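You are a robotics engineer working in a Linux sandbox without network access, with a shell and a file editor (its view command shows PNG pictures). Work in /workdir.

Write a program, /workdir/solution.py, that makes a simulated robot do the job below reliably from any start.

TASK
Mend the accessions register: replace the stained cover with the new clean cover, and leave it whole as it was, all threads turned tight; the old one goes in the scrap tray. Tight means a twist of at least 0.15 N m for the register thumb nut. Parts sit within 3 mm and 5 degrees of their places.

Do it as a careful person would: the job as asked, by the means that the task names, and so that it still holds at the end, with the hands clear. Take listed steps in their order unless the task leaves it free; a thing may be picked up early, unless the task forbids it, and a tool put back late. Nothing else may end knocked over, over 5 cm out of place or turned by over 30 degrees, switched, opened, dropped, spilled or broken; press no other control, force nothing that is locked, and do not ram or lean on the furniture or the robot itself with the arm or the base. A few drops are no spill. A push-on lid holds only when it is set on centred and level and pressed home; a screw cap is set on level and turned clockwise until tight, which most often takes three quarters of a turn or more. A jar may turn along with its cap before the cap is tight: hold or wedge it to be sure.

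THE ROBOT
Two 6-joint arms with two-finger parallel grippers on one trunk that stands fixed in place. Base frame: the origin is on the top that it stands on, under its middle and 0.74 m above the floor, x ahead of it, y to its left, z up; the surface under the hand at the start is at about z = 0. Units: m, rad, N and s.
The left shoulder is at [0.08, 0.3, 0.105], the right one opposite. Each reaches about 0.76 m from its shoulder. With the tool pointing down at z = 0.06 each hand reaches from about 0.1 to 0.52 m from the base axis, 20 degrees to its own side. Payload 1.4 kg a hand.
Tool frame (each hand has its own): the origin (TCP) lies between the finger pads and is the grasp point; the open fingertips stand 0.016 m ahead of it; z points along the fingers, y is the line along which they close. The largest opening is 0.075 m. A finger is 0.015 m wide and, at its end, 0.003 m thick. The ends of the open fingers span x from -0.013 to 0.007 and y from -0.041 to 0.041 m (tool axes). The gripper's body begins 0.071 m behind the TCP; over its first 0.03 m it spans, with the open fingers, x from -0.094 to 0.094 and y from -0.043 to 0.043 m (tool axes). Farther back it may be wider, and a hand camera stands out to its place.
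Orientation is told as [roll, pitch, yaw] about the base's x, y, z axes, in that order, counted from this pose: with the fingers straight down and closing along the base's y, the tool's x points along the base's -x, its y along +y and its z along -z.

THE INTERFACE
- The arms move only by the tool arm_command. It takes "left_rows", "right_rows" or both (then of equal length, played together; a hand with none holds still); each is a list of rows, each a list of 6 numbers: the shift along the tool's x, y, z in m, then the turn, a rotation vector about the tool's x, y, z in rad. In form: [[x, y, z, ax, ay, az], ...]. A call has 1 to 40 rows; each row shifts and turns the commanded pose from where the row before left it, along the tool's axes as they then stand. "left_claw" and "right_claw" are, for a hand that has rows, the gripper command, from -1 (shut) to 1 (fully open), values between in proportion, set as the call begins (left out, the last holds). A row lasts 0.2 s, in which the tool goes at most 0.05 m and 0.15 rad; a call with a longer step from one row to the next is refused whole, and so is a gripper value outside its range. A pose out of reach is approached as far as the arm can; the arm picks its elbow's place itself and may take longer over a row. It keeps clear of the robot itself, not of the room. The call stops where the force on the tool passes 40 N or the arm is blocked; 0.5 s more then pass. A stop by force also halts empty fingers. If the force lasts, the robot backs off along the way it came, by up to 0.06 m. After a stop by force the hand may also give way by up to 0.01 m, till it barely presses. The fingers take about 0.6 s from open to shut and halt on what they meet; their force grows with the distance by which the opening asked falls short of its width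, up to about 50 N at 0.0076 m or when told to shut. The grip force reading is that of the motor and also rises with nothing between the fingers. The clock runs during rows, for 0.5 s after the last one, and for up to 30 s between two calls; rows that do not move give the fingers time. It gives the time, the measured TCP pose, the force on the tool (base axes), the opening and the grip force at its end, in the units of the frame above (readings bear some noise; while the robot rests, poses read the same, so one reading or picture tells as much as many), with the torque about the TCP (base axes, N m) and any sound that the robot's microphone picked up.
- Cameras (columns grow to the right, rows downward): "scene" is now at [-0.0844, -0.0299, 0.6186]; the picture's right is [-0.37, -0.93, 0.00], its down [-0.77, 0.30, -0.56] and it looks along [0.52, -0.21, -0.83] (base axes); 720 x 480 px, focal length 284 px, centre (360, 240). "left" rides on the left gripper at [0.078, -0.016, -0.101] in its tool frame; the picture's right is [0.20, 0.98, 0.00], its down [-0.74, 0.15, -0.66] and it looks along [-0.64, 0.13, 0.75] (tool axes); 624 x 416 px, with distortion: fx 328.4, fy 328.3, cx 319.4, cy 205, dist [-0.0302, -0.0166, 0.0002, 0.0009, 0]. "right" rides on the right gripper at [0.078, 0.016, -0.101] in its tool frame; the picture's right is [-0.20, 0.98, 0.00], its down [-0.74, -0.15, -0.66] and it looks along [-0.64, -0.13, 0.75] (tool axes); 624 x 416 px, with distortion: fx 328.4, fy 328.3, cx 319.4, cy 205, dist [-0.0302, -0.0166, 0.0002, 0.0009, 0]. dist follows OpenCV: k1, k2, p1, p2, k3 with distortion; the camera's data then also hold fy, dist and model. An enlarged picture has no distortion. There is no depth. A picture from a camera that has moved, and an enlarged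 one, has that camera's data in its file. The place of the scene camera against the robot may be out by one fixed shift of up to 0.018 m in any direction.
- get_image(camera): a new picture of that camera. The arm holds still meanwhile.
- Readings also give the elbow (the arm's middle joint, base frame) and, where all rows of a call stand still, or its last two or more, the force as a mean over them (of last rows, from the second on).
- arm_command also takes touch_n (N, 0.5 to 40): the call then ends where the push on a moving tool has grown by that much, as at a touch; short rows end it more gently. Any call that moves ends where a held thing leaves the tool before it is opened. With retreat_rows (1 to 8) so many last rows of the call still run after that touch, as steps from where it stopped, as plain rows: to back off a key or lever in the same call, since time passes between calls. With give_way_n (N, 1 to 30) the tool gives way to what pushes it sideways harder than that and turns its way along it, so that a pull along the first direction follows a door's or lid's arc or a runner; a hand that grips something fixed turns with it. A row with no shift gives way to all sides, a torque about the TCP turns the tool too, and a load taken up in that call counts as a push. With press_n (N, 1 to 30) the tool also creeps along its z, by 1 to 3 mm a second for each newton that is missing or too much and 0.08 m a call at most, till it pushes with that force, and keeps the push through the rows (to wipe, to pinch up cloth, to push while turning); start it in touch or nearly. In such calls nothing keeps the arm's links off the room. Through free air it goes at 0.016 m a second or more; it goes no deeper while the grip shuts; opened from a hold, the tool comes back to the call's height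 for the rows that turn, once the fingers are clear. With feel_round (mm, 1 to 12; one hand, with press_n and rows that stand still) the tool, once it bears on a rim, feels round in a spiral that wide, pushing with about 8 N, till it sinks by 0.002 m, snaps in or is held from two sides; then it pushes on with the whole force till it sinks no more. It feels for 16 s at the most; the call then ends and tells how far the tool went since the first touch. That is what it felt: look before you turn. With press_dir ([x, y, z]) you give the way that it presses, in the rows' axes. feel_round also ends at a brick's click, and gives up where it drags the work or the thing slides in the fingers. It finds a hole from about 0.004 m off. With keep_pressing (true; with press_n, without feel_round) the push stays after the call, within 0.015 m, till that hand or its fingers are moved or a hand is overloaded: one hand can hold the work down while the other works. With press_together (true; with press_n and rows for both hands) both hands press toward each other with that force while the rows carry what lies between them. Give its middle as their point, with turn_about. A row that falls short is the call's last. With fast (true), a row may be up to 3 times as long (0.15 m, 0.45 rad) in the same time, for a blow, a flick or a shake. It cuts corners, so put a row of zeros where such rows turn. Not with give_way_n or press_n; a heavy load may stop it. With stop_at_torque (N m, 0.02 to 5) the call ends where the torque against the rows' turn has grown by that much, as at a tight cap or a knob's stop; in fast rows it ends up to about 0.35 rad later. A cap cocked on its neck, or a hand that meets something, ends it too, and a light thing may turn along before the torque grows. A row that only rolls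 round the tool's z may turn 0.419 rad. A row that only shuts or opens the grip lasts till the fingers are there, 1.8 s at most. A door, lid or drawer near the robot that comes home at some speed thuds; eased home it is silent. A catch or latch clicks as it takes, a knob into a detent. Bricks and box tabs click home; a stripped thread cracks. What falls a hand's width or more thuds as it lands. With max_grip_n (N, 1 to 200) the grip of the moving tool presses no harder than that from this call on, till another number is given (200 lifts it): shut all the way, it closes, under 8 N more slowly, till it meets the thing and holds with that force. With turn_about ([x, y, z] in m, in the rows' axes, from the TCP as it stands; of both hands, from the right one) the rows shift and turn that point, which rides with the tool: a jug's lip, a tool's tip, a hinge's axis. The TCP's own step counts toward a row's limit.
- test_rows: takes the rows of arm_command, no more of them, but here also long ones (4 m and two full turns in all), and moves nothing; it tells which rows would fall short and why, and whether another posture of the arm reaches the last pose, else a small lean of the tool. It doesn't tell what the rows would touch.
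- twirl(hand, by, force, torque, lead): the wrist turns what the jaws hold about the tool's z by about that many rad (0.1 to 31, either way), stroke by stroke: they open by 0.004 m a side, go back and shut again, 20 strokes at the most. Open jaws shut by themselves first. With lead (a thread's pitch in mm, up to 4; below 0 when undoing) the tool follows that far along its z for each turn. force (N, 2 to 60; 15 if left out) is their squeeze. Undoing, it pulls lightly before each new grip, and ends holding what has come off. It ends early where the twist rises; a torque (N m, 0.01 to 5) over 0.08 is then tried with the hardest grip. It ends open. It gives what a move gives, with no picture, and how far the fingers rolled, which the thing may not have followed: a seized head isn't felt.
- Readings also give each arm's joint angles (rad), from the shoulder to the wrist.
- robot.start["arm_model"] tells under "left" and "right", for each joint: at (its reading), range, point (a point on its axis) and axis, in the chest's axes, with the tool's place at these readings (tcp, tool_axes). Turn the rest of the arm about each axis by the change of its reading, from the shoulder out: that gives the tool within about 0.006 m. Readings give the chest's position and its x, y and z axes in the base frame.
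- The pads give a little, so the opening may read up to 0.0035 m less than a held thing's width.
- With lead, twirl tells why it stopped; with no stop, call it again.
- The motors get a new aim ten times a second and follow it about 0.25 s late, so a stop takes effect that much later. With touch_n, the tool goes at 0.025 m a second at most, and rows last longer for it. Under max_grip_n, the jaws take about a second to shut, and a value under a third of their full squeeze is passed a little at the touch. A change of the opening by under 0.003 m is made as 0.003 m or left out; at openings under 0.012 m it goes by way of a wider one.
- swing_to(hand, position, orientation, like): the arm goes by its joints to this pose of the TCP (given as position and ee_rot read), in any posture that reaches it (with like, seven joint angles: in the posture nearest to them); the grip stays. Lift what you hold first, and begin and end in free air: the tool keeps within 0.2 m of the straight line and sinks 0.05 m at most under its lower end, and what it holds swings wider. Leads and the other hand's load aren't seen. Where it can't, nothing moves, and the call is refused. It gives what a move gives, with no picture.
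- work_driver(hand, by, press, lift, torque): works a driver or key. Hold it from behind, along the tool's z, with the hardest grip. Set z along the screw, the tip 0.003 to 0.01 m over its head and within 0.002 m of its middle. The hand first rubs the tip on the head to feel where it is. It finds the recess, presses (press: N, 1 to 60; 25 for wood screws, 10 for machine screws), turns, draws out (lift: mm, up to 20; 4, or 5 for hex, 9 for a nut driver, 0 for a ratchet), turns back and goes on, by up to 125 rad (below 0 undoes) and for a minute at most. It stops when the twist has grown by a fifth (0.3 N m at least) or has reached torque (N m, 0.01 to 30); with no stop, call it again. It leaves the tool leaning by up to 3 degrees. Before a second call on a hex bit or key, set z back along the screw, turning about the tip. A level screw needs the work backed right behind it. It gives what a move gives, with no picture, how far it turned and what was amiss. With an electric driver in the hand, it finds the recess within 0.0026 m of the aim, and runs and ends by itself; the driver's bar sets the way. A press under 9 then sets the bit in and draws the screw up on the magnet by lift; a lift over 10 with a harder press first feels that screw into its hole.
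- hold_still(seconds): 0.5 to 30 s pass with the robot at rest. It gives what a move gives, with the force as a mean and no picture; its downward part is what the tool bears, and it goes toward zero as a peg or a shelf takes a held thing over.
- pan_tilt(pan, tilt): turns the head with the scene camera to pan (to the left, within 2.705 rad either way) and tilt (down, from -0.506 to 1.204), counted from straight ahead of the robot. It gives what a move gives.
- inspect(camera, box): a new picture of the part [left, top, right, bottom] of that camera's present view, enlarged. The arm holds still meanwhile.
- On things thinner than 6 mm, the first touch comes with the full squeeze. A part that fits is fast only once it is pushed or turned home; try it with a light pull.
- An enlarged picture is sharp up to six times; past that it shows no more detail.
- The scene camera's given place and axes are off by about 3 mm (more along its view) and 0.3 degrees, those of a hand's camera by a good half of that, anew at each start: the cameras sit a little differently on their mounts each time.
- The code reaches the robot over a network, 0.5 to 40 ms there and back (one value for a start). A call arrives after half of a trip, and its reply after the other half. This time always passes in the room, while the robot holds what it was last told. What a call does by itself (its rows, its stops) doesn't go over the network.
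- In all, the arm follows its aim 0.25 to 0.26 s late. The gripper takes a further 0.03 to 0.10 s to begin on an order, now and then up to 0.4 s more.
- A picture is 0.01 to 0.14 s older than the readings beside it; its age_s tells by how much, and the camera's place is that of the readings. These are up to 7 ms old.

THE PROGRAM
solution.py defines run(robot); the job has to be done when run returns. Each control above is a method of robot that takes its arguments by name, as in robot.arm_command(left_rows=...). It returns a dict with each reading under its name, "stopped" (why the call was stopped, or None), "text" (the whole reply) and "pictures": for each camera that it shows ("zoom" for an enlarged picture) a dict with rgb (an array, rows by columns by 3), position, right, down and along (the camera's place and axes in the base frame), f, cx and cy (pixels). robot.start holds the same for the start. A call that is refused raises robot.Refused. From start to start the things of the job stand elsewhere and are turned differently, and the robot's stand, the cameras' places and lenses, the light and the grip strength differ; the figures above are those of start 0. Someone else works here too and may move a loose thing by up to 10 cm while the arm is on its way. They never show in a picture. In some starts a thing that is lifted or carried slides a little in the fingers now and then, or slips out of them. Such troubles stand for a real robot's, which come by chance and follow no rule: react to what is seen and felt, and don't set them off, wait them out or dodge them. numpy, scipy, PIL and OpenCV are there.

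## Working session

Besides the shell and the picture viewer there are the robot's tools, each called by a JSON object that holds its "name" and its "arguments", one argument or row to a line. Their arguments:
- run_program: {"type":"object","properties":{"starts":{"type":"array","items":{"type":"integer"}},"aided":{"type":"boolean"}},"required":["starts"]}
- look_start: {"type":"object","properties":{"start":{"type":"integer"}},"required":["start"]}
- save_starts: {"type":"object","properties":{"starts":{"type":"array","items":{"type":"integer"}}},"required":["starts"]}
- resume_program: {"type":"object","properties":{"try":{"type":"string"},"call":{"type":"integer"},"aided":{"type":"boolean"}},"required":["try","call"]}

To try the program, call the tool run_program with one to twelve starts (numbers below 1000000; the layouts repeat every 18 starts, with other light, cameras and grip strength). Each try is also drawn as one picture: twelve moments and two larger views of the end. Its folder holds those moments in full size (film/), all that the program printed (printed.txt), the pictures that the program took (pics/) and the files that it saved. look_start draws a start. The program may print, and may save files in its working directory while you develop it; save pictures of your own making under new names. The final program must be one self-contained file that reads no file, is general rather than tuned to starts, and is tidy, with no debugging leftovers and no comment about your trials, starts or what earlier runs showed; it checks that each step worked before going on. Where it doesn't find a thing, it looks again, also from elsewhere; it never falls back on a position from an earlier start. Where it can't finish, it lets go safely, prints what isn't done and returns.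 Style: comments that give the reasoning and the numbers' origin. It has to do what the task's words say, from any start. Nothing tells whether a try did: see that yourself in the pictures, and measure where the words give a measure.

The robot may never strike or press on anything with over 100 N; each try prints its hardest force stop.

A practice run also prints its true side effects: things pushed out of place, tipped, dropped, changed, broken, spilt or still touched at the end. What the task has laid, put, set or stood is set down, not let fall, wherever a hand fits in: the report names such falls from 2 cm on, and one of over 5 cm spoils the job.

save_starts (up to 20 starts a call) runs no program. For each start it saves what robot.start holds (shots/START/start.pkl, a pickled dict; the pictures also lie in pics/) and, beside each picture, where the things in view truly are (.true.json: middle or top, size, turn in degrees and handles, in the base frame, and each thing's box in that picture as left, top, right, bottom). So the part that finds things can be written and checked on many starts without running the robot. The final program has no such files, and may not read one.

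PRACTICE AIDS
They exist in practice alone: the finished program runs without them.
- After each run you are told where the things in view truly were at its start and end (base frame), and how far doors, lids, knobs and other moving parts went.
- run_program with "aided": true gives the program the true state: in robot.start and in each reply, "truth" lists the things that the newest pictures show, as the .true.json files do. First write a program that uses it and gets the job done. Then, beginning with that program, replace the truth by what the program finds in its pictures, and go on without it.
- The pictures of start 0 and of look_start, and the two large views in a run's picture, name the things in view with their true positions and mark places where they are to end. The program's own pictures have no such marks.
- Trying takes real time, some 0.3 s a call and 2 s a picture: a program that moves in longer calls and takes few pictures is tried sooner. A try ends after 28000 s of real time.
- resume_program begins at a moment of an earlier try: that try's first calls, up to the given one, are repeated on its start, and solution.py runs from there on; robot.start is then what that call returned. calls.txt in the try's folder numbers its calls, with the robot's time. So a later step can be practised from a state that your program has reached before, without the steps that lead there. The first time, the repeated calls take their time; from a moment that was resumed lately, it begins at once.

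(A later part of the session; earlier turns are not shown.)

```bash
cd /workdir; cat src/p1*.py src/p4_arm.py
```

```text
"""Mend the accessions register: swap its stained cover for the clean one.

One hand holds the register down while the other unscrews the two thumb nuts and parks them
on the table. The stained cover is lifted off its posts and laid in the scrap tray, the clean
one is lowered onto the posts, and the nuts are screwed on again and turned tight.

The motors' readings are degrees off the truth, so each arm calibrates itself from its own
pictures of the covers, which are flat, level and of known size. The scene camera finds
things roughly; a hand's camera measures them again just before the hand takes hold.
"""
import itertools

import cv2
import numpy as np
from numpy.linalg import inv, norm
from scipy.linalg import block_diag
from scipy.ndimage import binary_closing, binary_fill_holes, binary_opening, distance_transform_edt, gaussian_filter1d
from scipy.spatial.distance import cdist
from scipy.spatial.transform import Rotation

# Sizes of the parts, measured in enlarged pictures. A cover's frame has its origin in the
# middle of its underside; x runs from the black binding bar toward the free end.
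HALF_LENGTH, HALF_WIDTH, BOARD = 0.105, 0.075, 0.003
BAR_X, BAR_HALF, BAR_TOP = -0.091, 0.014, 0.014
HOLE_Y, HOLE_RADIUS = 0.0423, 0.00365
GOLD_X, GOLD_Y = (-0.06485, 0.09375), 0.0639      # the printed gold frame
PAGE_X, PAGE_Y = (-0.1042, 0.1018), 0.0718        # the pages, in the frame of a cover bound on them
PAGES_TOP, POST_TOP = 0.022, 0.0453               # above the table
POST_RADIUS, TIP_RADIUS = 0.00283, 0.002
POST_CONE = 0.003                                 # a nut sinks this far before its thread bites
NUT_RADIUS, NUT_HEIGHT, NUT_HUB = 0.0122, 0.013, 0.0028
NUT_FACE, BORE_RADIUS = 0.0117, 0.00325
PITCH, THREAD_TURNS = 0.001, 6.0
TRAY_HALF, TRAY_FLOOR, TRAY_RIM = (0.125, 0.100), 0.004, 0.024
FINGERTIP = 0.016                                 # ahead of the TCP
FULL_OPENING = 0.075


class Trouble(Exception):
    """A step did not work out."""


# ---------------------------------------------------------------------------------- geometry

UP = np.array([0.0, 0.0, 1.0])
FINGERS_DOWN = np.diag([-1.0, 1.0, -1.0])


def spin(vector):
    return Rotation.from_rotvec(vector).as_matrix()


def unspin(matrix):
    return Rotation.from_matrix(matrix).as_rotvec()


def pose(position=(0, 0, 0), rotation=np.eye(3)):
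    result = np.eye(4)
    result[:3, :3], result[:3, 3] = rotation, position
    return result


def level(position, yaw):
    return pose(position, spin(yaw * UP))


def pointing_down(position, yaw):
    return pose(position, spin(yaw * UP) @ FINGERS_DOWN)


def raised(frame, height):
    return pose(height * UP) @ frame


def place(frame, points):
    return np.asarray(points, float) @ frame[:3, :3].T + frame[:3, 3]


def heading(frame):
    return np.arctan2(frame[1, 0], frame[0, 0])


def bearing(vector):
    return np.arctan2(vector[1], vector[0])


def tilt_of(frame):
    return np.arccos(min(abs(frame[2, 2]), 1))


def tool_yaw(frame):
    return np.arctan2(-frame[..., 0, 1], frame[..., 1, 1])


def wrap(angle):
    return (angle + np.pi) % (2 * np.pi) - np.pi


def gap(start, end):
    """Shift and turn from one pose to another, in the axes that both are given in."""
    return np.r_[end[:3, 3] - start[:3, 3], unspin(end[:3, :3] @ start[:3, :3].T)]


def nudged(frame, twist):
    return pose(frame[:3, 3] + twist[:3], spin(twist[3:]) @ frame[:3, :3])


def eased(count):
    """Shares of a path for that many rows, gentler at both ends so the soft arm doesn't swing."""
    share = np.arange(1, count + 1) / count
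    return share - 0.6 * np.sin(2 * np.pi * share) / (2 * np.pi)


def box_corners(x_span, y_span, z_span):
    return np.array(list(itertools.product(x_span, y_span, z_span)), float)


def ring(centre, radius, count=16):
    angle = np.arange(count) * 2 * np.pi / count
    return np.asarray(centre) + radius * np.c_[np.cos(angle), np.sin(angle), 0 * angle]


# ------------------------------------------------------------------------------------ the arms

JOINTS = [0, 1, 3, 4, 5, 6]          # the third of the seven angles belongs to no real joint
SHOULDER, WRIST_PITCH, WRIST_YAW, WRIST_ROLL = 1, 3, 4, 5
# How far each joint trails its command while it slides (rad, at a reach of 0.37 m), and how stiffly
# its motor pulls (N m per rad); both measured by stepping the joints and reading angle and force.
FRICTION = np.array([7, 21, 19, 14, 13.5, 12]) * 1e-3
STIFFNESS = np.array([80, 80, 80, 10, 10, 10])
STILL = [0.0] * 6
# A figure for the wrist that takes the fingers up to 4 mm off in every direction, and back through the middle.
JIGGLE = np.sin(np.arange(1, 25)[:, None] * np.pi / 12 * [0, 0, 0, 2, 3, 1]) * [0, 0, 0, 0.02, 0.02, 0.015]
# The left hand in its tool frame, as balls of x, y, z and radius: body, camera and fingers.
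HAND_BALLS = np.array([[-0.044, 0, -0.145, 0.045], [-0.044, 0, -0.095, 0.052], [0.02, 0, -0.105, 0.035],
                       [0.075, -0.016, -0.112, 0.032], [-0.015, 0.03, -0.045, 0.028], [-0.015, -0.03, -0.045, 0.028],
                       [0, 0.025, -0.002, 0.018], [0, -0.025, -0.002, 0.018]])


class Chain:
    """An arm's kinematics as its motors see it. All methods work on whole batches."""

    def __init__(self, model, chest):
        self.home = np.array(model['at'])[JOINTS]
        self.low, self.high = np.array(model['range'])[JOINTS].T
        self.points = np.array(model['point'])[JOINTS] + chest
        self.axes = np.array(model['axis'])[JOINTS]
        self.axes /= norm(self.axes, axis=1)[:, None]
        self.cross = np.cross(np.eye(3), self.axes[:, None])
        axes = Rotation.from_matrix(np.array(model['tool_axes']).T).as_matrix()
        self.tool = pose(np.add(model['tcp'], chest), axes)
        self.base = self.points[0] * [1, 1, 0]

    def forward(self, angles):
        """The tool's poses, and a point on each joint's axis with that axis."""
        turns = np.atleast_2d(angles) - self.home
        rotation, shift = np.tile(np.eye(3), (len(turns), 1, 1)), np.zeros((len(turns), 3))
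        points, axes = [], []
        for turn, point, axis, cross in zip(turns.T[..., None, None], self.points, self.axes, self.cross):
            points.append(rotation @ point + shift)
            axes.append(rotation @ axis)
            rotation = rotation @ (np.eye(3) + np.sin(turn) * cross + (1 - np.cos(turn)) * cross @ cross)
            shift = points[-1] - rotation @ point
        tools = np.tile(np.eye(4), (len(turns), 1, 1))
        tools[:, :3, :3], tools[:, :3, 3] = rotation @ self.tool[:3, :3], rotation @ self.tool[:3, 3] + shift
        return tools, np.stack(points, 1), np.stack(axes, 1)

    def jacobian(self, angles, point):
        """How a point that rides on the tool moves with each joint."""
        _, points, axes = self.forward(angles)
        return np.cross(axes[0], point - points[0]).T

    def inverse(self, goals, seed=None):
        """Newton's method from an elbow-up posture; also tells which goals it has reached."""
        if seed is None:
            reach, home_reach = goals[:, :3, 3] - self.base, self.tool[:3, 3] - self.base
            swing = np.arctan2(reach[:, 1], reach[:, 0]) - np.arctan2(home_reach[1], home_reach[0])
            angles = np.tile(np.r_[self.home[0], 0.3, 1.7, 1.1, self.home[4:]], (len(goals), 1))
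            angles[:, 0] += swing * np.sign(self.axes[0, 2])
            angles[:, 5] += wrap(tool_yaw(goals) - tool_yaw(self.tool) - swing) * np.sign(self.axes[5, 2])
        else:
            angles = np.tile(seed, (len(goals), 1))
        busy = np.arange(len(goals))
        for _ in range(12):
            tools, points, axes = self.forward(angles[busy])
            turn = np.cross(tools[:, :3, :3], goals[busy, :3, :3], axis=1).sum(2) / 2
            miss = np.c_[goals[busy, :3, 3] - tools[:, :3, 3], turn]
            columns = np.concatenate([np.cross(axes, tools[:, None, :3, 3] - points), axes], 2)
            normal = columns @ columns.swapaxes(1, 2) + 1e-8 * np.eye(6)
            step = np.linalg.solve(normal, columns @ miss[..., None])[..., 0]
            size = abs(step).max(1)
            angles[busy] += step * (0.5 / np.maximum(size, 0.5))[:, None]
            busy = busy[size > 1e-4]
            if not len(busy):
                break
        angles[:, 5] = wrap(angles[:, 5])
        return angles, ~np.isin(np.arange(len(goals)), busy)

    def spare(self, angles):
        """How far the nearest joint is from its stop."""
        return np.minimum(angles - self.low, self.high - angles).min(-1)


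class Arm:
    """One arm, commanded in true poses.

    What the readings get wrong is estimated by a Kalman filter. Its state holds the joints'
    zero offsets, their passing play, the camera's seat, the shift between this arm and the
    scene camera, and the pose of the thing last looked at.
    """

    OFFSET, PLAY, SEAT, SHIFT, TARGET = slice(0, 6), slice(6, 12), slice(12, 15), slice(15, 18), slice(18, 24)
    PLAY_SIZE = 0.003        # rad; the scatter of camera poses at equal readings
    MARGIN = 0.04            # rad kept from a joint's stop, for the lead that friction needs

    def __init__(self, robot, side):
        self.robot, self.side = robot, side
        self.chain = Chain(robot.start['arm_model'][side], np.array(robot.start['chest position']))
        # The sizes of the errors are those of the robot's description.
        self.error = np.zeros(24)
        self.doubt = np.diag(np.repeat([0.015, 0.035, self.PLAY_SIZE, 0.0015, 0.012, 0.002, 0],
                                       [3, 3, 6, 3, 2, 1, 6]) ** 2)
        self.other = self.target = self.mount = self.lens = None
        self.load = self.held = None      # the thing in the jaws, and its pose in the camera's frame
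        self.angles = self.chain.home
        self.take_reading(robot.start)
        self.aim = self.angles.copy()     # the joints' command: rows only shift it, so it must be tracked
        self.drag = np.ones(6)            # this arm's friction, as a share of the usual

    def take_reading(self, reply):
        self.reply = reply
        rotation = Rotation.from_euler('xyz', self.reading('ee_rot')).as_matrix() @ FINGERS_DOWN
        self.read_pose = pose(self.reading('position'), rotation)
        # The pose is told with more digits than the angles.
        angles = self.chain.inverse(self.read_pose[None], self.reading('joint angles')[JOINTS])[0][0]
        moved, self.angles = abs(angles - self.angles), angles
        keep = np.ones(24)
        keep[self.PLAY] = np.exp(-moved / 0.1 - min(moved.sum() / 0.1, 0.2))
        self.error *= keep
        self.doubt = self.doubt * np.outer(keep, keep) + np.diag((1 - keep ** 2) * self.PLAY_SIZE ** 2)
        self.doubt[self.OFFSET, self.OFFSET] += np.diag(0.001 ** 2 * moved)    # sag varies with posture

    def reading(self, name):
        return np.array(self.reply[f'{self.side}_{name}'])

    @property
    def width(self):
        return float(self.reading('width'))

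    def tool_at(self, angles, error=None):
        error = self.error if error is None else error
        tools = self.chain.forward(angles + error[..., self.OFFSET] + error[..., self.PLAY])[0]
        tools[:, :3, 3] += error[..., self.SHIFT]
        return tools

    @property
    def tool(self):
        return self.tool_at(self.angles)[0]

    @property
    def base(self):
        return self.chain.base + self.error[self.SHIFT]

    def body(self, angles=None):
        """Centres and radii of balls that fill the arm, sized from pictures of it."""
        angles = self.angles if angles is None else angles
        tools, joints, axes = self.chain.forward(angles + self.error[self.OFFSET])
        base, shoulder, elbow, wrist, knuckle, _ = joints.swapaxes(0, 1)
        knee = elbow + 0.2 * np.cross(wrist - elbow, axes[:, 2])        # the forearm is cranked
        links = [(base * [1, 1, 0.3], base, 2, 0.055), (shoulder, elbow, 7, 0.045), (elbow, knee, 2, 0.055),
                 (knee, wrist, 7, 0.042), (wrist, knuckle, 2, 0.045)]
        hand = HAND_BALLS * [1, 1 if self.side == 'left' else -1, 1, 1]
        centres = [np.linspace(start, end, count, axis=1) for start, end, count, _ in links]
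        centres.append(hand[:, :3] @ tools[:, :3, :3].swapaxes(1, 2) + tools[:, None, :3, 3])
        radii = np.repeat([link[3] for link in links], [link[2] for link in links])
        return np.concatenate(centres, 1) + self.error[self.SHIFT], np.r_[radii, hand[:, 3]]

    def solve(self, goals, margin=MARGIN):
        """The readings at which the tool truly has these poses, and which of them can be had."""
        angles, reached = self.chain.inverse(pose(-self.error[self.SHIFT]) @ np.asarray(goals))
        angles -= self.error[self.OFFSET] + self.error[self.PLAY]
        return angles, reached & (self.chain.spare(angles) > margin)

    def solve_leaning(self, goals, most):
        """As solve, but the tool may lean outward about its TCP: that lengthens the reach."""
        goals = np.array(goals)
        angles, reached = self.solve(goals)
        for lean in np.arange(0.02, most + 1e-6, 0.02):
            short = np.flatnonzero(~reached)
            if not len(short):
                break
            axes = np.cross(goals[short, :3, 3] - self.base, UP)
            leaning = goals[short]
            leaning[:, :3, :3] = spin(lean * axes / norm(axes, axis=1)[:, None]) @ leaning[:, :3, :3]
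            angles[short], reached[short] = self.solve(leaning)
        return angles, reached

    # ---- moving

    def send(self, aims, opening=None, wait=0, **options):
        """Command these joint angles row by row, after so many rows of waiting for the jaws."""
        aims = np.clip(aims, self.chain.low + 0.005, self.chain.high - 0.005)
        poses = self.chain.forward(np.vstack([self.aim, aims]))[0]
        longest = np.array([0.049, 0.147]) * (3 if options.get('fast') else 1)
        rows = [STILL] * wait
        for start, end in zip(poses, poses[1:]):
            twist = gap(start, end)
            count = int(max(norm(twist[:3]) / longest[0], norm(twist[3:]) / longest[1])) + 1
            for part in range(count):
                axes = nudged(start, twist * part / count)[:3, :3]
                rows.append(np.r_[twist[:3] @ axes, twist[3:] @ axes] / count)
        # Two rows at rest let the arm arrive, and give the force as a mean.
        rows = np.array(rows + [STILL] * 2).tolist()
        if opening is not None:
            options[self.side + '_claw'] = 2 * opening / FULL_OPENING - 1
        for first in range(0, len(rows), 40):
            reply = self.robot.arm_command(**{self.side + '_rows': rows[first:first + 40]}, **options)
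            # A stop sets both arms' commands to where they are. A row that falls short does so for one.
            halted = [self, self.other] if reply['stopped'] else [self] if 'out of reach' in reply['text'] else []
            if halted:
                reply = self.robot.hold_still(seconds=0.5)
            for arm in (self, self.other):
                arm.take_reading(reply)
                arm.aim = arm.angles.copy() if arm in halted else arm.aim
            if halted:
                return False
        self.aim = aims[-1]
        return True

    def friction(self, angles):
        """The shoulder's friction grows with its load, and so with the reach."""
        reach = norm((self.tool_at(angles)[0, :3, 3] - self.base)[:2])
        return FRICTION * self.drag * [1, reach / 0.37, 1, 1, 1, 1]

    def follow(self, path, touching=False, **options):
        """Go through these angles, each joint's command running ahead by its friction.

        A joint that is not to move keeps its command, so friction holds it exactly in place.
        """
        friction, lead, aims = self.friction(path[-1]), self.aim - self.angles, []
        for before, after in zip([self.angles, *path], path):
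            # Two milliradians of travel swing the lead all the way over.
            share = np.minimum(abs(after - before) / 0.002, 1)
            lead = lead + share * (np.sign(after - before) * friction - lead)
            if not aims and not options.get('fast'):
                aims.append(before + lead)
            aims.append(after + lead)
        if not self.send(np.array(aims), **options):
            return False
        if not touching and not options.get('fast'):
            # A joint that slid freely to the end trails by just its friction. So its miss tells
            # how wrong the friction and the tracked command are; less surely after a long swing.
            way = np.sign(lead) * (abs(lead) > 0.99 * friction)
            overshoot = way * (self.angles - path[-1]) * (0.8 if len(path) < 10 else 0.3)
            self.drag = np.clip(self.drag - 0.2 * np.clip(overshoot / FRICTION, -0.4, 0.4), 0.6, 1.5)
            self.aim = self.aim + way * (overshoot + self.friction(path[-1]) - friction)
        return True

    def line(self, goal, step=0.03, lean=0.1, **options):
        """Go straight to a pose, about that far in each row."""
        start = self.tool
        twist = gap(start, goal)
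        count = int(1.3 * max(norm(twist[:3]) / step, norm(twist[3:]) / 0.11)) + 1
        path, reached = self.solve_leaning([nudged(start, twist * share) for share in eased(count)], lean)
        if not reached[-1] or abs(np.diff(np.vstack([self.angles, path[reached]]), axis=0)).max() > 1:
            raise Trouble(f'the {self.side} hand cannot reach')
        return self.follow(path[reached], **options)

    def settle(self, goal, within=0.002):
        """Go straight to a pose, and again while the TCP is farther than that from it."""
        for _ in range(3):
            miss = gap(self.tool, goal)
            if norm(miss[:3]) < within and abs(miss[5]) < 0.03:
                return
            self.line(goal, step=0.015, lean=0.3)

    def dip_steps(self, goal, point):
        """The turns of shoulder and wrist that take a point of the load to its place at that pose."""
        here = self.load_pose @ pose(point)
        angles = self.angles + self.error[self.OFFSET]
        slopes = np.vstack([self.chain.jacobian(angles, here[:3, 3] - self.error[self.SHIFT]),
                            self.chain.forward(angles)[2][0, :, 2]])
        steps, joints = np.zeros(6), [SHOULDER, WRIST_PITCH, WRIST_YAW, WRIST_ROLL]
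        steps[joints] = np.linalg.solve(slopes[:, joints], gap(here, goal @ pose(point))[[0, 1, 2, 5]])
        return steps

    def take_aim(self, goal, point):
        """Inch the wrist till a dip of the shoulder alone will do. True if it was so already.

        Friction makes the big joints miss by millimetres, but a step of 0.002 rad in the wrist
        is only 0.4 mm at the fingers.
        """
        for attempt in range(6):
            steps = self.dip_steps(goal, point)
            way = np.sign(steps) * (abs(steps) > [1, 1, 1, 0.002, 0.002, 0.006])
            if not way.any():
                return attempt == 0
            # A joint that already pulls that way follows one to one; another is turned round gently.
            lead = np.maximum(way * (self.aim - self.angles), 0.8 * self.friction(self.angles))
            self.send(np.where(way, self.angles + steps + way * lead, self.aim)[None])
        return False

    def dip(self, goal, point, depth):
        """Turn the shoulder alone till the load just bears on that pose, and jiggle it on by that depth."""
        start, shoulder = self.angles, np.arange(6) == SHOULDER
        touch = start + shoulder * self.dip_steps(raised(goal, -0.0015), point)
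        end = start + shoulder * self.dip_steps(raised(goal, -depth), point)
        self.follow(start + eased(6)[:, None] * (touch - start), touching=True)
        self.follow(np.linspace(touch, end, len(JIGGLE)) + JIGGLE, touching=True)

    def jiggle(self, goal):
        """Work the load down to a pose. Under a light push it slips off whatever edge it has caught on."""
        end, reached = self.solve_leaning([goal], 0.1)
        if not reached[0]:
            raise Trouble(f'the {self.side} hand cannot reach')
        self.follow(np.linspace(self.angles, end[0], len(JIGGLE)) + JIGGLE, touching=True)

    def roll(self, angle):
        """Turn the wrist alone, counter-clockwise as seen from above."""
        turn = angle * self.chain.axes[:, 2] * (np.arange(6) == WRIST_ROLL)
        self.send(self.aim + eased(4)[:, None] * turn)

    def jaws(self, opening, force=None):
        options = {} if force is None else {'max_grip_n': force}
        self.send(self.aim[None], opening=opening, **options)

    # ---- looking

    def picture(self, around=None):
        """A picture from the hand's camera, or an enlarged one about a point of the base frame."""
        if around is None:
            view = self.lens = View(self.robot.get_image(camera=self.side)['pictures'][self.side])
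        else:
            box = self.lens.box(place(inv(self.camera()), around), 240)
            view = View(self.robot.inspect(camera=self.side, box=box)['pictures']['zoom'])
        self.mount = inv(self.read_pose) @ self.lens.pose if self.mount is None else self.mount
        for part in hand_outline(self.width):
            view.hide(place(inv(self.mount), part))
        return view

    def camera(self, error=None):
        error = self.error if error is None else error
        return self.tool_at(self.angles, error)[0] @ pose(error[self.SEAT]) @ self.mount

    @property
    def grip(self):
        """The tool's pose in the frame of its load."""
        return inv(pose(self.error[self.SEAT]) @ self.mount @ self.held)

    @property
    def load_pose(self):
        return self.camera() @ self.held

    def measure(self, thing, view, tries=1):
        """Fit a thing that lies still. That corrects both its pose and the arm's errors."""
        error, doubt = self.error.copy(), self.doubt.copy()
        if self.target is not thing or thing.witness is not self:
            doubt[self.TARGET], doubt[:, self.TARGET] = 0, 0
        doubt[self.TARGET, self.TARGET] += np.diag(thing.doubt ** 2)

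        def sighted(state):
            return inv(self.camera(state)) @ nudged(thing.pose, state[self.TARGET])

        guess = sighted(error)
        slope = np.array([gap(guess, sighted(error + 1e-5 * unit)) / 1e-5 for unit in np.eye(24)]).T
        spread = slope @ doubt @ slope.T
        fit = Fit(view, thing.edges, guess, spread, tries)
        if not fit.convincing:
            return False
        gain = doubt @ slope.T @ inv(spread)
        for _ in range(3):            # repeated, because errors of degrees are not quite linear
            error = error + gain @ gap(sighted(error), fit.pose)
        thing.lies(nudged(thing.pose, error[self.TARGET]), 0.0004)
        thing.witness, self.target, error[self.TARGET] = self, thing, 0
        self.error, self.doubt = error, doubt - gain @ (spread - fit.doubt) @ gain.T
        return True


def hand_outline(width):
    """Convex parts of the hand in the tool's frame, a little large, as its camera sees them."""
    parts = [box_corners((-0.094, 0.02), (-0.05, 0.05), (-0.10, -0.071))]
    for side in (-1, 1):
        inner = side * (width / 2 - 0.001)
        tip = box_corners((-0.011, 0.007), (inner, inner + side * 0.006), (FINGERTIP + 0.001,))
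        root = box_corners((-0.03, 0.015), (inner, inner + side * 0.032), (-0.07,))
        parts.append(np.vstack([tip, root]))
    return parts
```

```bash
cd /workdir; cat src/p5_bench.py
```

```text
# ------------------------------------------------------------------- looking round and moving

REST = np.array([0, -0.55, 1.45, 1.45, np.pi / 2, 0])    # folded up within 0.22 m of its base
COVER_SIZE = HALF_LENGTH, HALF_WIDTH
RIM = np.array([(x, y, 0) for x in np.linspace(-1, 1, 5) for y in np.linspace(-1, 1, 4) if max(abs(x), abs(y)) == 1])
COVER_RIM = RIM * (*COVER_SIZE, 0)
POSTS = np.array([(BAR_X, -HOLE_Y, BAR_TOP), (BAR_X, HOLE_Y, BAR_TOP)])     # in a cover's frame
POLE = np.array([(0, 0, 0.02), (-0.02, 0, 0.1), (-0.04, 0, 0.18)])          # the head's, as balls
LIKENESS = 0.44          # a thing that is half hidden scores 0.5; nothing else in view scores over 0.42
ARM_GAP = 0.014          # the robot stops by itself when the arms' balls come this near
SPACE = 0.03             # kept round a moving arm, which strays by up to 0.015 m from its path


class Bench:
    """The robot at its table: what is known of the things, and how to get about among them."""

    def __init__(self, robot):
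        self.robot = robot
        self.arms = [Arm(robot, side) for side in ('left', 'right')]
        self.arms[0].other, self.arms[1].other = self.arms[::-1]
        self.room = Room()
        self.register = Thing('register', register_edges, COVER_SIZE)
        self.old = Thing('stained cover', cover_edges, COVER_SIZE)
        self.new = Thing('clean cover', cover_edges, COVER_SIZE)
        self.tray = Thing('scrap tray', None, TRAY_HALF)
        self.nuts = [Thing('thumb nut', nut_edges, (NUT_RADIUS, NUT_RADIUS)) for _ in POSTS]
        self.top = self.old                   # the cover that is on the posts, if any
        self.turns_out = [0.0, 0.0]           # how far each nut is from its seat; None when it is off
        self.head = View(robot.start['pictures']['scene'])
        self.eye_error = None                 # how much higher the scene camera is than it says

    # ---- the scene camera

    def scene(self, around=None, span=0.36):
        """A picture from the head, or an enlarged one of that span about a point."""
        if around is None:
            view = self.head = View(self.robot.get_image(camera='scene')['pictures']['scene'])
        else:
            point = place(inv(self.head.pose), around)
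            box = self.head.box(point, int(span * self.head.focal[0] / point[2]))
            view = View(self.robot.inspect(camera='scene', box=box)['pictures']['zoom'])
        view.pose[2, 3] += self.eye_error or 0
        for arm in self.arms:
            centres, radii = arm.body()
            view.hide_balls(centres[0], radii + 0.006)
            if arm.load:
                view.hide(place(inv(view.pose) @ arm.load_pose, arm.load.corners(0.005)))
        return view

    def fit_in_scene(self, edges, guess, tilt_doubt):
        """A list of the pose that an enlarged picture confirms, or an empty one."""
        view = self.scene(guess[:3, 3])
        axes = np.kron(np.eye(2), view.pose[:3, :3])
        doubt = np.diag(np.array([0.008, 0.008, 0.012, tilt_doubt, tilt_doubt, 0.06]) ** 2)
        fit = Fit(view, edges, inv(view.pose) @ guess, axes.T @ doubt @ axes, tries=16)
        return [view.pose @ fit.pose] if fit.convincing else []

    def spot_register(self):
        overhead = Overhead(self.head, PAGES_TOP + 0.004)
        guess, score = overhead.find_cover(self.top is self.old) if self.top else overhead.find_pages()
        if not self.top and np.cos(heading(guess) - heading(self.register.pose)) < 0:
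            guess = guess @ level(0 * UP, np.pi)
        found = score > LIKENESS and self.fit_in_scene(self.register.edges, raised(guess, PAGES_TOP), 0.005)
        if not found:
            return not self.top and self.spot_cover_on_pages()
        if self.eye_error is None:
            # The register's size in the picture tells its distance, and so the camera's true height.
            self.eye_error = PAGES_TOP - found[0][2, 3]
            self.head.pose[2, 3] += self.eye_error
        self.register.lies(level((*found[0][:2, 3], PAGES_TOP), heading(found[0])), 0.005)
        return True

    def spot_cover_on_pages(self):
        """A loose cover may hide the register. If it lies flat and square on it, it is on the posts."""
        for cover in (self.new, self.old):
            if self.spot_cover(cover) and cover.pose[2, 3] > 0.008 and self.register.distance(cover.pose[:3, 3]) < 0.06:
                if (abs(gap(self.register.pose, cover.pose)) < [0.008, 0.008, 0.004, 0.03, 0.03, 0.05]).all():
                    self.bind(cover)
                return True
        return False

    def spot_cover(self, cover):
        """Find a loose cover: flat on the table, else higher and tilted, as it may lie after a slip."""
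        for height, tilt in ((0, 0.03), (PAGES_TOP, 0.03), (0.015, 0.15), (0.035, 0.15)):
            guess, score = Overhead(self.head, height + 0.005).find_cover(cover is self.old)
            found = score > LIKENESS and self.fit_in_scene(cover_edges, raised(guess, height), tilt)
            if found and found[0][2, 3] < 0.003 and tilt_of(found[0]) < 0.04:
                cover.lies(level((*found[0][:2, 3], 0), heading(found[0])), 0.005)
            elif found:
                cover.lies(found[0], 0.005, tilt=0.03)
            if found:
                return True
        return False

    def spot_tray(self):
        """In full view it scores over 0.8, and other things up to 0.52. A poor view can only show that it has moved."""
        found, score = Overhead(self.head, TRAY_RIM * 0.6).find_tray()
        moved = self.tray.pose is not None and 0.015 < norm(found[:2, 3] - self.tray.pose[:2, 3]) < 0.13
        if score > (0.4 if moved else 0.65):
            self.tray.lies(found, 0.004)
        return score > 0.65

    def along_sight(self, points, height):
        """Where the scene camera's lines of sight through these points cross a height."""
        eye = self.head.pose[:3, 3]
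        return eye + (points - eye) * (height - eye[2]) / (points[..., 2:] - eye[2])

    def spot_nut(self, post):
        """Check on a nut. If it is gone from its place, take the nearest one that isn't the other."""
        middle = 0.7 * NUT_HEIGHT
        feet = [nut.pose[:3, 3] if turns is None else place(self.register.pose, POSTS[index])
                for index, (nut, turns) in enumerate(zip(self.nuts, self.turns_out))]
        own, other = self.along_sight(np.array([feet[post], feet[1 - post]]) + middle * UP, middle)
        overhead = Overhead(self.head, middle)
        if not overhead.seen[cells(own)]:
            return False
        if self.turns_out[post] is not None and (norm(overhead.find_nuts(0.35) - own[:2], axis=1) < 0.016).any():
            return True
        found = np.insert(overhead.find_nuts(0.5), 2, middle, axis=1)
        found = found[(norm(found - other, axis=1) > 0.016) & (self.room.tall[cells(found)] == 0)]
        distances = norm(found - own, axis=1)
        if not (distances < 0.25).any():
            return False
        self.turns_out[post] = None
        self.nuts[post].lies(level(self.resting_place(found[distances.argmin()], middle), 0), 0.005)
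        return True

    def resting_place(self, sighted, middle):
        """The foot of a nut that shows at that point: on the highest surface in the line of sight."""
        register = self.register.pose
        surfaces = [(raised(register @ pose(post * [1, 1, 0]), POST_TOP - POST_CONE - PAGES_TOP), 0.006, 0.006)
                    for post in POSTS]
        for cover in (self.old, self.new):
            frame = register if cover is self.top else cover.pose
            surfaces += [(frame @ pose((BAR_X, 0, BAR_TOP)), BAR_HALF, HALF_WIDTH), (raised(frame, BOARD), *COVER_SIZE)]
        surfaces += [(register, *COVER_SIZE), (raised(self.tray.pose, TRAY_FLOOR), *TRAY_HALF), (pose(), 9, 9)]
        for frame, *size in sorted(surfaces, key=lambda surface: -surface[0][2, 3]):
            foot = self.along_sight(sighted, frame[2, 3] + middle) - middle * UP
            if outside(place(inv(frame), foot), *size) < 0:
                return foot

    def spot(self, thing):
        if thing in self.nuts:
            return self.spot_nut(self.nuts.index(thing))
        if thing is self.top:
            thing.lies(self.register.pose, 0.005)
            return True
        return {self.register: self.spot_register, self.tray: self.spot_tray}.get(thing, lambda: self.spot_cover(thing))()

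    def survey(self, things):
        """Find these things; for what is hidden, turn the head and the folded arms to either side."""
        pan, tilt = self.robot.start['head pan, tilt']
        for side in (0, 1, -1):
            for arm in self.arms:
                self.rest(arm, 0.6 * side)
            self.robot.pan_tilt(pan=pan + 0.3 * side, tilt=tilt)
            self.scene()
            # Covers and nuts are sought in relation to the register, so they wait for it.
            if self.register in things and not self.spot(self.register):
                continue
            things = [thing for thing in things if thing is not self.register and not self.spot(thing)]
            if not things:
                return
        raise Trouble(f'the {things[0].name} cannot be found')

    def bind(self, cover):
        """Note which cover is on the posts, or None."""
        self.top, self.register.edges = cover, register_edges if cover else page_edges

    # ---- routes

    def clearance(self, arm, angles, loads=None):
        """For each posture, how much room the arm has, and its load at those poses."""
        centres, radii = arm.body(angles)
        others, other_radii = arm.other.body()
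        fixed, fixed_radii = np.vstack([others[0], POLE]), np.r_[other_radii + ARM_GAP, [0.05] * len(POLE)]

        def between(points, balls, ball_radii):
            distances = cdist(points.reshape(-1, 3), balls) - ball_radii
            return distances.min(1).reshape(points.shape[:2])

        room = (np.minimum(self.room.clearance(centres), between(centres, fixed, fixed_radii)) - radii).min(1)
        own_base = np.array([arm.base + 0.03 * UP, arm.base + 0.09 * UP])
        hand = slice(-len(HAND_BALLS), None)
        room = np.minimum(room, (between(centres[:, hand], own_base, 0.055) - radii[hand]).min(1))
        if loads is not None:
            rim = (RIM * (*arm.load.half_size, 0)) @ loads[:, :3, :3].swapaxes(1, 2) + loads[:, None, :3, 3]
            free = np.minimum(between(rim, fixed, fixed_radii), between(rim, own_base, 0.055))
            room = np.minimum(room, np.minimum(free, self.room.clearance(rim)).min(1))
        return room

    @staticmethod
    def routes(arm, start, end):
        """Ways between two postures: the plain one first, then bent ones, or with the roll early or late."""
        travel = abs(end - start) / [0.09, 0.08, 0.09, 0.12, 0.12, 0.14]      # rad in a row
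        share = eased(int(1.5 * travel.max()) + 4)[:, None]
        bump = np.sin(np.pi * share) ** 0.6
        middle = (start + end) / 2
        tool = arm.tool_at(middle)[0]
        outward = spin(bearing(tool[:3, 3] - arm.base) * UP)[0:3, 0]
        for out, up in ((0, 0), (0, 0.04), (-0.06, 0.02), (0.05, 0), (-0.12, 0.04)):
            via, reached = arm.solve_leaning([pose(out * outward + up * UP) @ tool], 0.6)
            if out == up == 0:
                via, reached = middle, True
            for timing in (share, 1 - (1 - share) ** 2, share ** 2) if reached else ():
                path = start + share * (end - start) + bump * (via - middle)
                path[:, WRIST_ROLL] = (start + timing * (end - start))[:, WRIST_ROLL]
                yield path

    @staticmethod
    def roomiest(options):
        """Of pairs of a path and the room along it, the first that is nowhere tighter than it must be."""
        best, most = None, -np.inf
        for path, room in options:
            if room.min() > min(SPACE, room[0] - 0.004, room[-1] - 0.004):
                return path
            if room.min() > most:
                best, most = path, room.min()
        if most < -0.015:
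            raise Trouble('the way is blocked')
        return best

    def swing(self, arm, end):
        """Take an empty hand to a posture, above the low things and clear of the tall ones."""
        def options():
            for path in self.routes(arm, arm.angles, end):
                above = arm.tool_at(path)[:, 2, 3] - FINGERTIP - POST_TOP
                yield path, np.minimum(self.clearance(arm, path), above)

        if not arm.follow(self.roomiest(options())):
            raise Trouble(f'the {arm.side} arm was stopped on its way')

    def travel(self, arm, goal):
        angles, reached = arm.solve_leaning([goal], 0.7)
        if not reached[0]:
            raise Trouble(f'the {arm.side} hand cannot reach')
        self.swing(arm, angles[0])

    def rise(self, arm):
        """Straight up, till the fingertips are well over the nuts."""
        missing = POST_TOP + FINGERTIP + 0.025 - arm.tool[2, 3]
        if missing > 0.005:
            arm.line(raised(arm.tool, missing), step=0.015, lean=0.5)

    def rest(self, arm, turn=0.0):
        goal = REST + [turn * np.sign(arm.chain.axes[0, 2]), 0, 0, 0, 0, 0]
        if abs(arm.angles - goal).max() > 0.1:
            self.rise(arm)
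            self.swing(arm, goal)

    # ---- taking hold

    def view_of(self, arm, thing, frame):
        """A picture from the hand. A nut is small, so it takes an enlarged one."""
        view = arm.picture(frame[:3, 3] + NUT_HEIGHT * UP if thing in self.nuts else None)
        if arm.load and arm.load is not thing:
            view.hide(place(arm.held, arm.load.corners(0.001)))
        return view

    def look(self, arm, thing, tries=1):
        if not arm.measure(thing, self.view_of(arm, thing, thing.pose), tries):
            raise Trouble(f'the {thing.name} is not where it was')

    def approach(self, arm, thing, grip, opening):
        """Bring the open hand to a grip that is given in the thing's frame, measuring on the way."""
        self.rise(arm)
        arm.jaws(opening)
        self.travel(arm, raised(thing.pose @ grip, max(0.05, 0.085 - (thing.pose @ grip)[2, 3])))
        self.look(arm, thing, tries=20)
        arm.line(raised(thing.pose @ grip, 0.018), lean=0.4)
        self.look(arm, thing, tries=3)
        arm.settle(thing.pose @ grip)

    def take(self, arm, thing, width, force):
        """Shut the jaws on a thing, and note how it sits in them while its height is still known."""
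        arm.jaws(0, force)
        # The pads give by up to 0.0035 m.
        if not width - 0.0045 < arm.width < width + 0.003:
            raise Trouble(f'the jaws missed the {thing.name}')
        thing.lies(thing.pose, 0.002, tilt=0 if thing in self.nuts else 0.01)
        self.look(arm, thing, tries=8)
        arm.load, arm.held = thing, inv(arm.camera()) @ thing.pose

    def check_load(self, arm):
        """Make sure that the load is still there, and measure it anew: it may have slid."""
        thing, down = arm.load, arm.camera()[2, :3]
        view = self.view_of(arm, thing, arm.load_pose)
        doubts = [np.diag(np.repeat([0.003 if thing in self.nuts else 0.006, 0.05], 3) ** 2)]
        if thing in self.nuts:
            # A nut's size tells its distance only roughly, so it is first taken to have slid straight down.
            doubts.insert(0, block_diag(0.003 ** 2 * np.outer(down, down) + 0.0002 ** 2 * np.eye(3), 1e-5 * np.eye(3)))
        for doubt in doubts:
            fit = Fit(view, thing.edges, arm.held, doubt, tries=10)
            if fit.convincing and arm.width > 0.018:
                arm.held = fit.pose
                return
        raise Trouble(f'the {thing.name} has slipped')

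    def carrying_height(self, load, poses):
        """Only just clear of what is beneath, so that a load that slips comes to no harm."""
        posts = (place(self.register.pose, POSTS)[:, :2] - poses[:, None, :2, 3]) @ poses[:, :2, :2]
        rims = (RIM * (*load.half_size, 0)) @ poses[:, :3, :3].swapaxes(1, 2) + poses[:, None, :3, 3]
        beside = np.minimum(self.register.distance(rims), self.tray.distance(rims)).min(1)
        return np.maximum(np.interp(outside(posts, *load.half_size).min(1), (0.03, 0.08), (POST_TOP + 0.012, 0.028)),
                          np.interp(beside, (0.02, 0.06), (0.04, 0.028)))

    def lift(self, arm):
        height = self.carrying_height(arm.load, arm.load_pose[None])[0]
        arm.line(raised(arm.tool, height - arm.load_pose[2, 3]), step=0.005, lean=0.3)

    def carry(self, arm, goal):
        """Carry the load, level and low, to above a pose."""
        lean = 0.3 if arm.load in self.nuts else 0.08

        def above(poses):
            heights = self.carrying_height(arm.load, poses)
            return np.array([level((*frame[:2, 3], z), heading(frame)) for frame, z in zip(poses, heights)])

        def options():
            for path in self.routes(arm, arm.angles, end[0]):
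                poses = above(arm.tool_at(path) @ inv(arm.grip))
                path, reached = arm.solve_leaning(poses @ arm.grip, lean)
                if reached.mean() > 0.9 and reached[-1]:
                    yield path[reached], self.clearance(arm, path[reached], poses[reached])

        end, reached = arm.solve_leaning(above(goal[None]) @ arm.grip, lean)
        if not reached[0]:
            raise Trouble(f'the {arm.side} hand cannot reach')
        through = arm.follow(self.roomiest(options()))
        self.check_load(arm)
        if not through:
            raise Trouble(f'the {arm.load.name} was stopped on its way')

    def put_down(self, arm, goal, opening):
        """Lower the load to a pose, and 3 mm on so that it surely rests; let go only if it lies flat there."""
        arm.line(raised(goal, 0.004) @ arm.grip, step=0.01, touching=True)
        arm.line(raised(goal, -0.003) @ arm.grip, step=0.004, touching=True)
        self.check_load(arm)
        if place(arm.load_pose, RIM * (*arm.load.half_size, 0))[:, 2].max() > goal[2, 3] + 0.008:
            raise Trouble(f'something is under the {arm.load.name}')
        thing = arm.load
        self.let_go(arm, opening)
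        thing.lies(level((*thing.pose[:2, 3], goal[2, 3]), heading(thing.pose)), 0.003)

    def let_go(self, arm, opening):
        thing, arm.load = arm.load, None
        thing.lies(arm.load_pose, 0.002, tilt=0.02)
        arm.jaws(opening)
        self.rise(arm)
```

```bash
cd /workdir; sed -n 1,330p src/p6_job.py
```

```text
# ------------------------------------------------------------------------------------- the job

ATTEMPTS = 6             # at each step
OPENING = 0.052          # about a nut or the bar: 12 mm of play to either side
TIGHT = 0.38             # N m as read: up to 0.12 of it is the wrist's friction; the pads slip near 0.55
SEAT_STIFFNESS = 0.26    # N m more for each rad that a nut is turned past its seat
PEEP = 0.04              # a cover held this far along the pages lets the camera see a post behind it
BETWEEN_HOLES = np.array([BAR_X, 0, 0])
# The tool about a nut: tips at the knurl's foot, nut in the pads' middle.
NUT_GRIP = pointing_down((NUT_HUB + FINGERTIP) * UP, 0) @ pose((0.002, 0, 0))
# A post's cone catches a hole from 1.2 mm off, so tries 1.7 mm apart leave no gaps.
SEARCH = np.vstack([np.zeros((1, 3)), ring(0 * UP, 0.0017, 6)[[0, 3, 1, 4, 2, 5]], np.zeros((1, 3)),
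                    ring(0 * UP, 0.0032, 12)])


def bar_grips():
    """Ways to take a cover across its bar, tips 2 mm over the board, each with a cost.

    Tilting the hand along the bar, or taking it off its middle, lengthens the reach.
    """
    for yaw, tilt, along in itertools.product((np.pi / 2, -np.pi / 2), (0, 0.15, -0.15, 0.3, -0.3, 0.45, -0.45),
                                              (0, 0.018, -0.018)):
        if tilt * along * yaw >= 0:
            tips = pointing_down((BAR_X, along, BOARD + 0.002), yaw) @ pose(rotation=spin((0, tilt, 0)))
            yield tips @ pose((0.002, 0, -FINGERTIP)), abs(tilt) + 15 * abs(along)


class Job(Bench):

    def __init__(self, robot):
        super().__init__(robot)
        self.worker = self.holder = None      # the arm that turns the nuts, and the other one
        self.holding = False

    def find_things(self):
        self.survey([self.register, self.old, self.new, self.tray])
        self.room.add(Overhead(self.head, 0), [self.register, self.new, self.tray])
        # The nuts go to the arm that is nearer to the bar, or that the bar faces.
        bar = place(self.register.pose, POSTS.mean(0))
        self.worker = min(self.arms, key=lambda arm: norm(bar - arm.base) + self.register.pose[1, 0] * arm.base[1])
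        self.holder = self.worker.other

    def posts_near_first(self):
        return np.argsort(norm(place(self.register.pose, POSTS) - self.worker.base, axis=1))

    # ---- holding the register

    def hold_pose(self):
        """Shut fingertips on the cover's free end, leaning just enough to leave the other hand its room."""
        arm, register = self.holder, self.register.pose
        sweep, radii = self.worker.body(np.vstack([self.arc(post, np.linspace(0, 1, 9)) for post in (0, 1)]))
        sweep, radii = sweep.reshape(-1, 3), np.tile(radii, len(sweep)) + ARM_GAP
        turns = np.arange(12) * np.pi / 6
        goals, costs = [], []
        for y, lean, toward, yaw in itertools.product((0, 0.055, -0.055), (0.2, 0.4, 0.6, 0.8), turns, turns):
            axes = spin(lean * spin(toward * UP)[0]) @ spin(yaw * UP) @ FINGERS_DOWN
            goals.append(pose((0.085, y, BOARD), axes) @ pose((0.002, 0, -FINGERTIP)))
            costs.append(0.03 * lean + 0.1 * abs(y))
        goals, costs = np.array(goals), np.array(costs)
        angles, reached = arm.solve(register @ goals, margin=0.2)
        reached &= arm.solve(raised(register, 0.03) @ goals)[1]
        if not reached.any():
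            raise Trouble('the second hand cannot reach the register')
        goals, costs, angles = goals[reached], costs[reached], angles[reached]
        centres, own = arm.body(angles)
        apart = (cdist(centres.reshape(-1, 3), sweep) - radii).min(1).reshape(len(goals), -1) - own
        above = centres[:, -10:-4, 2] - own[-10:-4] - POST_TOP + SPACE        # wrist, body and camera
        room = np.min([apart.min(1), above.min(1), self.clearance(arm, angles)], axis=0)
        return goals[np.argmax(np.minimum(room, SPACE) - costs - 0.002 * abs(angles[:, WRIST_ROLL]))]

    def hold(self):
        """Press the register down with 12 N. It is so light that the turning hand would drag it."""
        arm, register = self.holder, self.register
        if self.holding and arm.reading('wrist_force')[2] > 7:
            return
        self.release()
        self.rest(self.worker)
        grip = self.hold_pose()
        arm.jaws(FULL_OPENING)
        spot = place(register.pose, (0.06, 0, 0.09))
        self.travel(arm, pointing_down(spot, bearing(spot - arm.base)))
        register.lies(register.pose, 0.005)
        self.look(arm, register, tries=20)
        arm.jaws(0, 20)
        self.travel(arm, raised(register.pose @ grip, 0.04))
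        arm.settle(raised(register.pose @ grip, 0.012), within=0.003)
        self.holding = True
        arm.line(raised(register.pose @ grip, -0.005), step=0.005, touching=True)
        # Each joint's spring is wound by the torque that the push needs.
        wind = arm.chain.jacobian(arm.angles, place(arm.read_pose, FINGERTIP * UP)).T @ (-12 * UP) / STIFFNESS
        goal = arm.angles + wind + np.clip(wind, -FRICTION, FRICTION)
        arm.send(arm.aim + eased(4)[:, None] * (goal - arm.aim))

    def release(self):
        if self.holding:
            arm, self.holding = self.holder, False
            arm.send(arm.aim + eased(4)[:, None] * (arm.angles - arm.aim))
            self.rise(arm)

    # ---- turning nuts

    def nut_foot(self, post):
        """The middle of a nut's underside on its post."""
        turns = THREAD_TURNS if self.turns_out[post] is None else self.turns_out[post]
        return place(self.register.pose, POSTS[post] + PITCH * np.clip(turns, 0, THREAD_TURNS) * UP)

    def arc_poses(self, post, shares):
        """Grips about a nut, from the wrist's clockwise end (share 0) to its other end (share 1)."""
        arm, foot = self.worker, self.nut_foot(post)
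        grip = arm.grip if arm.load else NUT_GRIP
        yaws = bearing(foot - arm.base) + np.linspace(-2.2, 2.2, 111)
        angles, reached = arm.solve_leaning([level(foot, yaw) @ grip for yaw in yaws], 0.3)
        yaws = yaws[reached & (abs(angles[:, WRIST_ROLL]) < arm.chain.high[WRIST_ROLL] - 0.07)]
        if len(yaws) < 60 or np.diff(yaws).max() > 0.05:
            raise Trouble('a thumb nut is out of reach')
        return np.array([level(foot, yaw) @ grip for yaw in yaws[0] + np.asarray(shares) * np.ptp(yaws)])

    def arc(self, post, shares, lift=0.0):
        poses = self.arc_poses(post, shares)
        poses[:, 2, 3] += lift
        angles, reached = self.worker.solve_leaning(poses, 0.4)
        return angles[reached]

    def share_now(self, post):
        ends = tool_yaw(self.arc_poses(post, (0, 0.5, 1)))
        return 0.5 + wrap(tool_yaw(self.worker.tool) - ends[1]) / ((ends[2] - ends[0]) % (2 * np.pi))

    def viewing_grip(self, post):
        """The grip, in the register's frame, at which the hand is upright and its camera faces the cover."""
        shares = np.linspace(0.2, 0.8, 13)
        poses = self.arc_poses(post, shares)
        upright = self.worker.solve(raised(poses, 0.012), margin=0.08)[1]
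        grips = inv(self.register.pose) @ poses
        facing = grips[:, :2, 0] @ POSTS[post, :2] / norm(POSTS[post, :2])
        return grips[np.argmax(3 * upright + facing - 2 * abs(shares - 0.5))]

    def reach_nut(self, post):
        self.hold()
        self.register.lies(self.register.pose, 0.003)
        self.approach(self.worker, self.register, self.viewing_grip(post), OPENING)

    def swing_round(self, post, share, lift, **options):
        """Take the hand along its arc to that share; a second time if the first is cut short."""
        for _ in range(2):
            start = self.share_now(post)
            steps = eased(int((14 if options.get('fast') else 36) * abs(share - start)) + 2)
            if self.worker.follow(self.arc(post, start + steps * (share - start), lift(steps)), **options):
                return
        if abs(self.share_now(post) - share) > 0.05:
            raise Trouble('the hand was stopped as it turned')

    def wind_back(self, post, share):
        """Open the jaws and swing them round the nut, 4 mm higher on the way so as not to scrape the bar."""
        arm = self.worker
        self.swing_round(post, share, lambda steps: 0.004 * np.sin(np.pi * steps), opening=OPENING, wait=1, fast=True)
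        # The register creeps a little with each stroke. Not every view shows enough of it.
        arm.measure(self.register, arm.picture())
        arm.settle(self.arc_poses(post, [share])[0], within=0.003)

    def grip_nut(self, force):
        self.worker.jaws(0, force)
        if not 2 * NUT_RADIUS - 0.004 < self.worker.width < 2 * NUT_RADIUS + 0.003:
            raise Trouble('the jaws missed a thumb nut')

    def stroke(self, post, share, fast=False):
        """Turn the gripped nut till the wrist is at that share of its arc."""
        arm = self.worker
        before = tool_yaw(arm.tool) - bearing(self.nut_foot(post) - arm.base)
        self.swing_round(post, share, lambda steps: 0, touching=True, fast=fast)
        after = tool_yaw(arm.tool) - bearing(self.nut_foot(post) - arm.base)
        self.turns_out[post] += (wrap(after) - wrap(before)) / (2 * np.pi)

    def comes_off(self):
        """Pull the gripped nut up by 12 mm. The register may come along, so the camera tells if it stays behind."""
        arm, register = self.worker, self.register
        start, lying = arm.tool, register.pose
        arm.line(raised(start, 0.012), step=0.004, lean=0.3, touching=True)
        if arm.width < 0.018:
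            raise Trouble('a thumb nut has slipped')
        register.lies(lying, 0.002, tilt=0.04)
        seen = arm.measure(register, self.view_of(arm, register, lying), tries=10)
        risen = (inv(register.pose) @ arm.tool - inv(lying) @ start)[2, 3]
        register.lies(lying, 0.002)
        # Unseen, the arm's own yielding must tell: the register's weight holds it back by 5 mm or more.
        if risen > (0.004 if seen else 0.008):
            return True
        arm.line(start, step=0.004, lean=0.3, touching=True)
        return False

    def unscrew(self, post):
        """Ends with the free nut in the jaws."""
        arm = self.worker
        while self.turns_out[post] < 3 * THREAD_TURNS:
            self.wind_back(post, 0)
            self.grip_nut(30)
            self.stroke(post, 1, fast=True)
            if self.turns_out[post] > THREAD_TURNS and self.comes_off():
                self.turns_out[post] = None
                arm.load, arm.held = self.nuts[post], inv(NUT_GRIP @ pose(arm.error[arm.SEAT]) @ arm.mount)
                self.lift(arm)
                # Turned back here, where that is known to clear the other arm.
                height = arm.load_pose[2, 3] - self.nut_foot(post)[2]
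                self.swing_round(post, 0.5, lambda steps: height)
                self.check_load(arm)
                return
        raise Trouble('a thumb nut does not come off')

    @property
    def twist(self):
        """How hard the nut resists a clockwise turn."""
        return self.worker.reading('moment')[2]

    def tighten(self, post):
        """Turn the gripped nut on in small steps till it is tight, with a new grip where the arc ends."""
        step = 0.08
        self.grip_nut(50)
        while self.turns_out[post] > -THREAD_TURNS:
            # The whole arc is about 4 rad.
            if self.share_now(post) < step / 4:
                self.wind_back(post, 1)
                self.grip_nut(50)
                step = 0.08
            self.stroke(post, self.share_now(post) - step / 4)
            if self.twist > TIGHT:
                return
            step = np.clip((TIGHT - self.twist) / SEAT_STIFFNESS, 0.1, 0.8)
        raise Trouble('a thumb nut does not get tight')

    def screw_down(self, post):
        """Run a nut down in quick strokes till it resists or the next one could reach its seat; then tighten it."""
        while self.turns_out[post] > 0.8 and self.twist < 0.2:
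            self.wind_back(post, 1)
            self.grip_nut(30)
            self.stroke(post, 0, fast=True)
        self.tighten(post)
        if self.turns_out[post] > THREAD_TURNS / 2:
            self.unscrew(post)
            raise Trouble('a thumb nut was tight before it was down')
        self.turns_out[post] = 0.0

    def leave_nut(self):
        self.worker.jaws(OPENING)
        self.rise(self.worker)

    # ---- moving nuts

    def parking_place(self):
        """The nearest bit of table with room for the hand, and by preference one that is seen to be bare."""
        arm, overhead = self.worker, Overhead(self.scene(), 0)
        taken = binary_opening(overhead.seen & ~overhead.wood) | ~self.room.table
        parked = [nut for nut, turns in zip(self.nuts, self.turns_out) if turns is None and nut is not arm.load]
        free = np.min([thing.distance(GRID) for thing in [self.register, self.new, self.tray] + parked]
                      + [CELL * distance_transform_edt(~taken) + 0.01], axis=0)
        radius = norm(GRID - arm.base[:2], axis=2)
        fits = (free > 0.045) & (radius > 0.19) & (radius < 0.4)
        spots = np.insert(GRID[fits][::5], 2, 0, axis=1)
        grips = np.array([level(spot, bearing(spot - arm.base)) for spot in spots]).reshape(-1, 4, 4) @ NUT_GRIP
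        angles, reached = arm.solve(grips)
        if not reached.any():
            raise Trouble('there is no room to put a nut down')
        unseen = distance_transform_edt(overhead.seen)[cells(spots)] * CELL < 0.02
        room = np.minimum(self.clearance(arm, angles), 1.5 * SPACE)
        return grips[np.argmin(norm(spots - arm.tool[:3, 3], axis=1) + 0.1 * unseen - 10 * room + ~reached)]

    def park_nut(self):
        arm, nut = self.worker, self.worker.load
        goal = self.parking_place() @ inv(NUT_GRIP)
        self.carry(arm, goal)
        self.put_down(arm, goal, OPENING)
        self.look(arm, nut, tries=20)

    def pick_nut(self, nut):
        arm, foot = self.worker, nut.pose[:3, 3]
        nut.pose = level(foot, bearing(foot - arm.base))
        nut.doubt, nut.witness = np.maximum(nut.doubt, [0.003, 0.003, 0, 0, 0, 0]), None
        self.approach(arm, nut, NUT_GRIP, OPENING)
        self.take(arm, nut, 2 * NUT_RADIUS, 50)
        self.lift(arm)

    def clear_nuts_away(self):
        """Put on the table any loose nut that has come to lie on something else."""
        for nut, turns in zip(self.nuts, self.turns_out):
            if turns is None and nut.pose[2, 3] > 0.002:
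                self.pick_nut(nut)
                self.park_nut()

    def take_nuts_off(self):
        for post in self.posts_near_first():
            if self.turns_out[post] is not None:
                self.reach_nut(post)
                self.unscrew(post)
                self.park_nut()

    def start_nut(self, post):
        """Set the nut in the jaws on its post and turn it till its thread holds."""
        arm, register = self.worker, self.register
        sunk = self.viewing_grip(post) @ inv(arm.grip)
        on_tip = level((*POSTS[post, :2], POST_TOP - PAGES_TOP), heading(sunk))
        self.carry(arm, register.pose @ on_tip)
        register.lies(register.pose, 0.003)
        for offset in SEARCH:
            self.look(arm, register, tries=20)
            arm.settle(raised(register.pose @ on_tip @ pose(offset), 0.005) @ arm.grip)
            for _ in range(3):
                self.look(arm, register, tries=3)
                if arm.take_aim(register.pose @ on_tip @ pose(offset), 0 * UP):
                    break
            self.turns_out[post] = THREAD_TURNS
            arm.dip(register.pose @ on_tip, 0 * UP, POST_CONE + 0.003)
            # Once the nut is over the cone, 0.1 rad clockwise makes its thread bite.
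            arm.roll(-0.3)
            self.look(arm, register, tries=3)
            if not self.comes_off():
                arm.load = None
                self.stroke(post, 0)
                return
            self.turns_out[post] = None
            self.lift(arm)
            self.carry(arm, register.pose @ on_tip)
        raise Trouble('a thumb nut does not go on its post')

    def put_nuts_on(self):
        """The far one first, so that no nut is carried over the other."""
        for post in self.posts_near_first()[::-1]:
            if self.turns_out[post] is None:
                self.hold()
                self.pick_nut(self.nuts[post])
                self.start_nut(post)
            elif self.turns_out[post] != 0:
                self.reach_nut(post)
```

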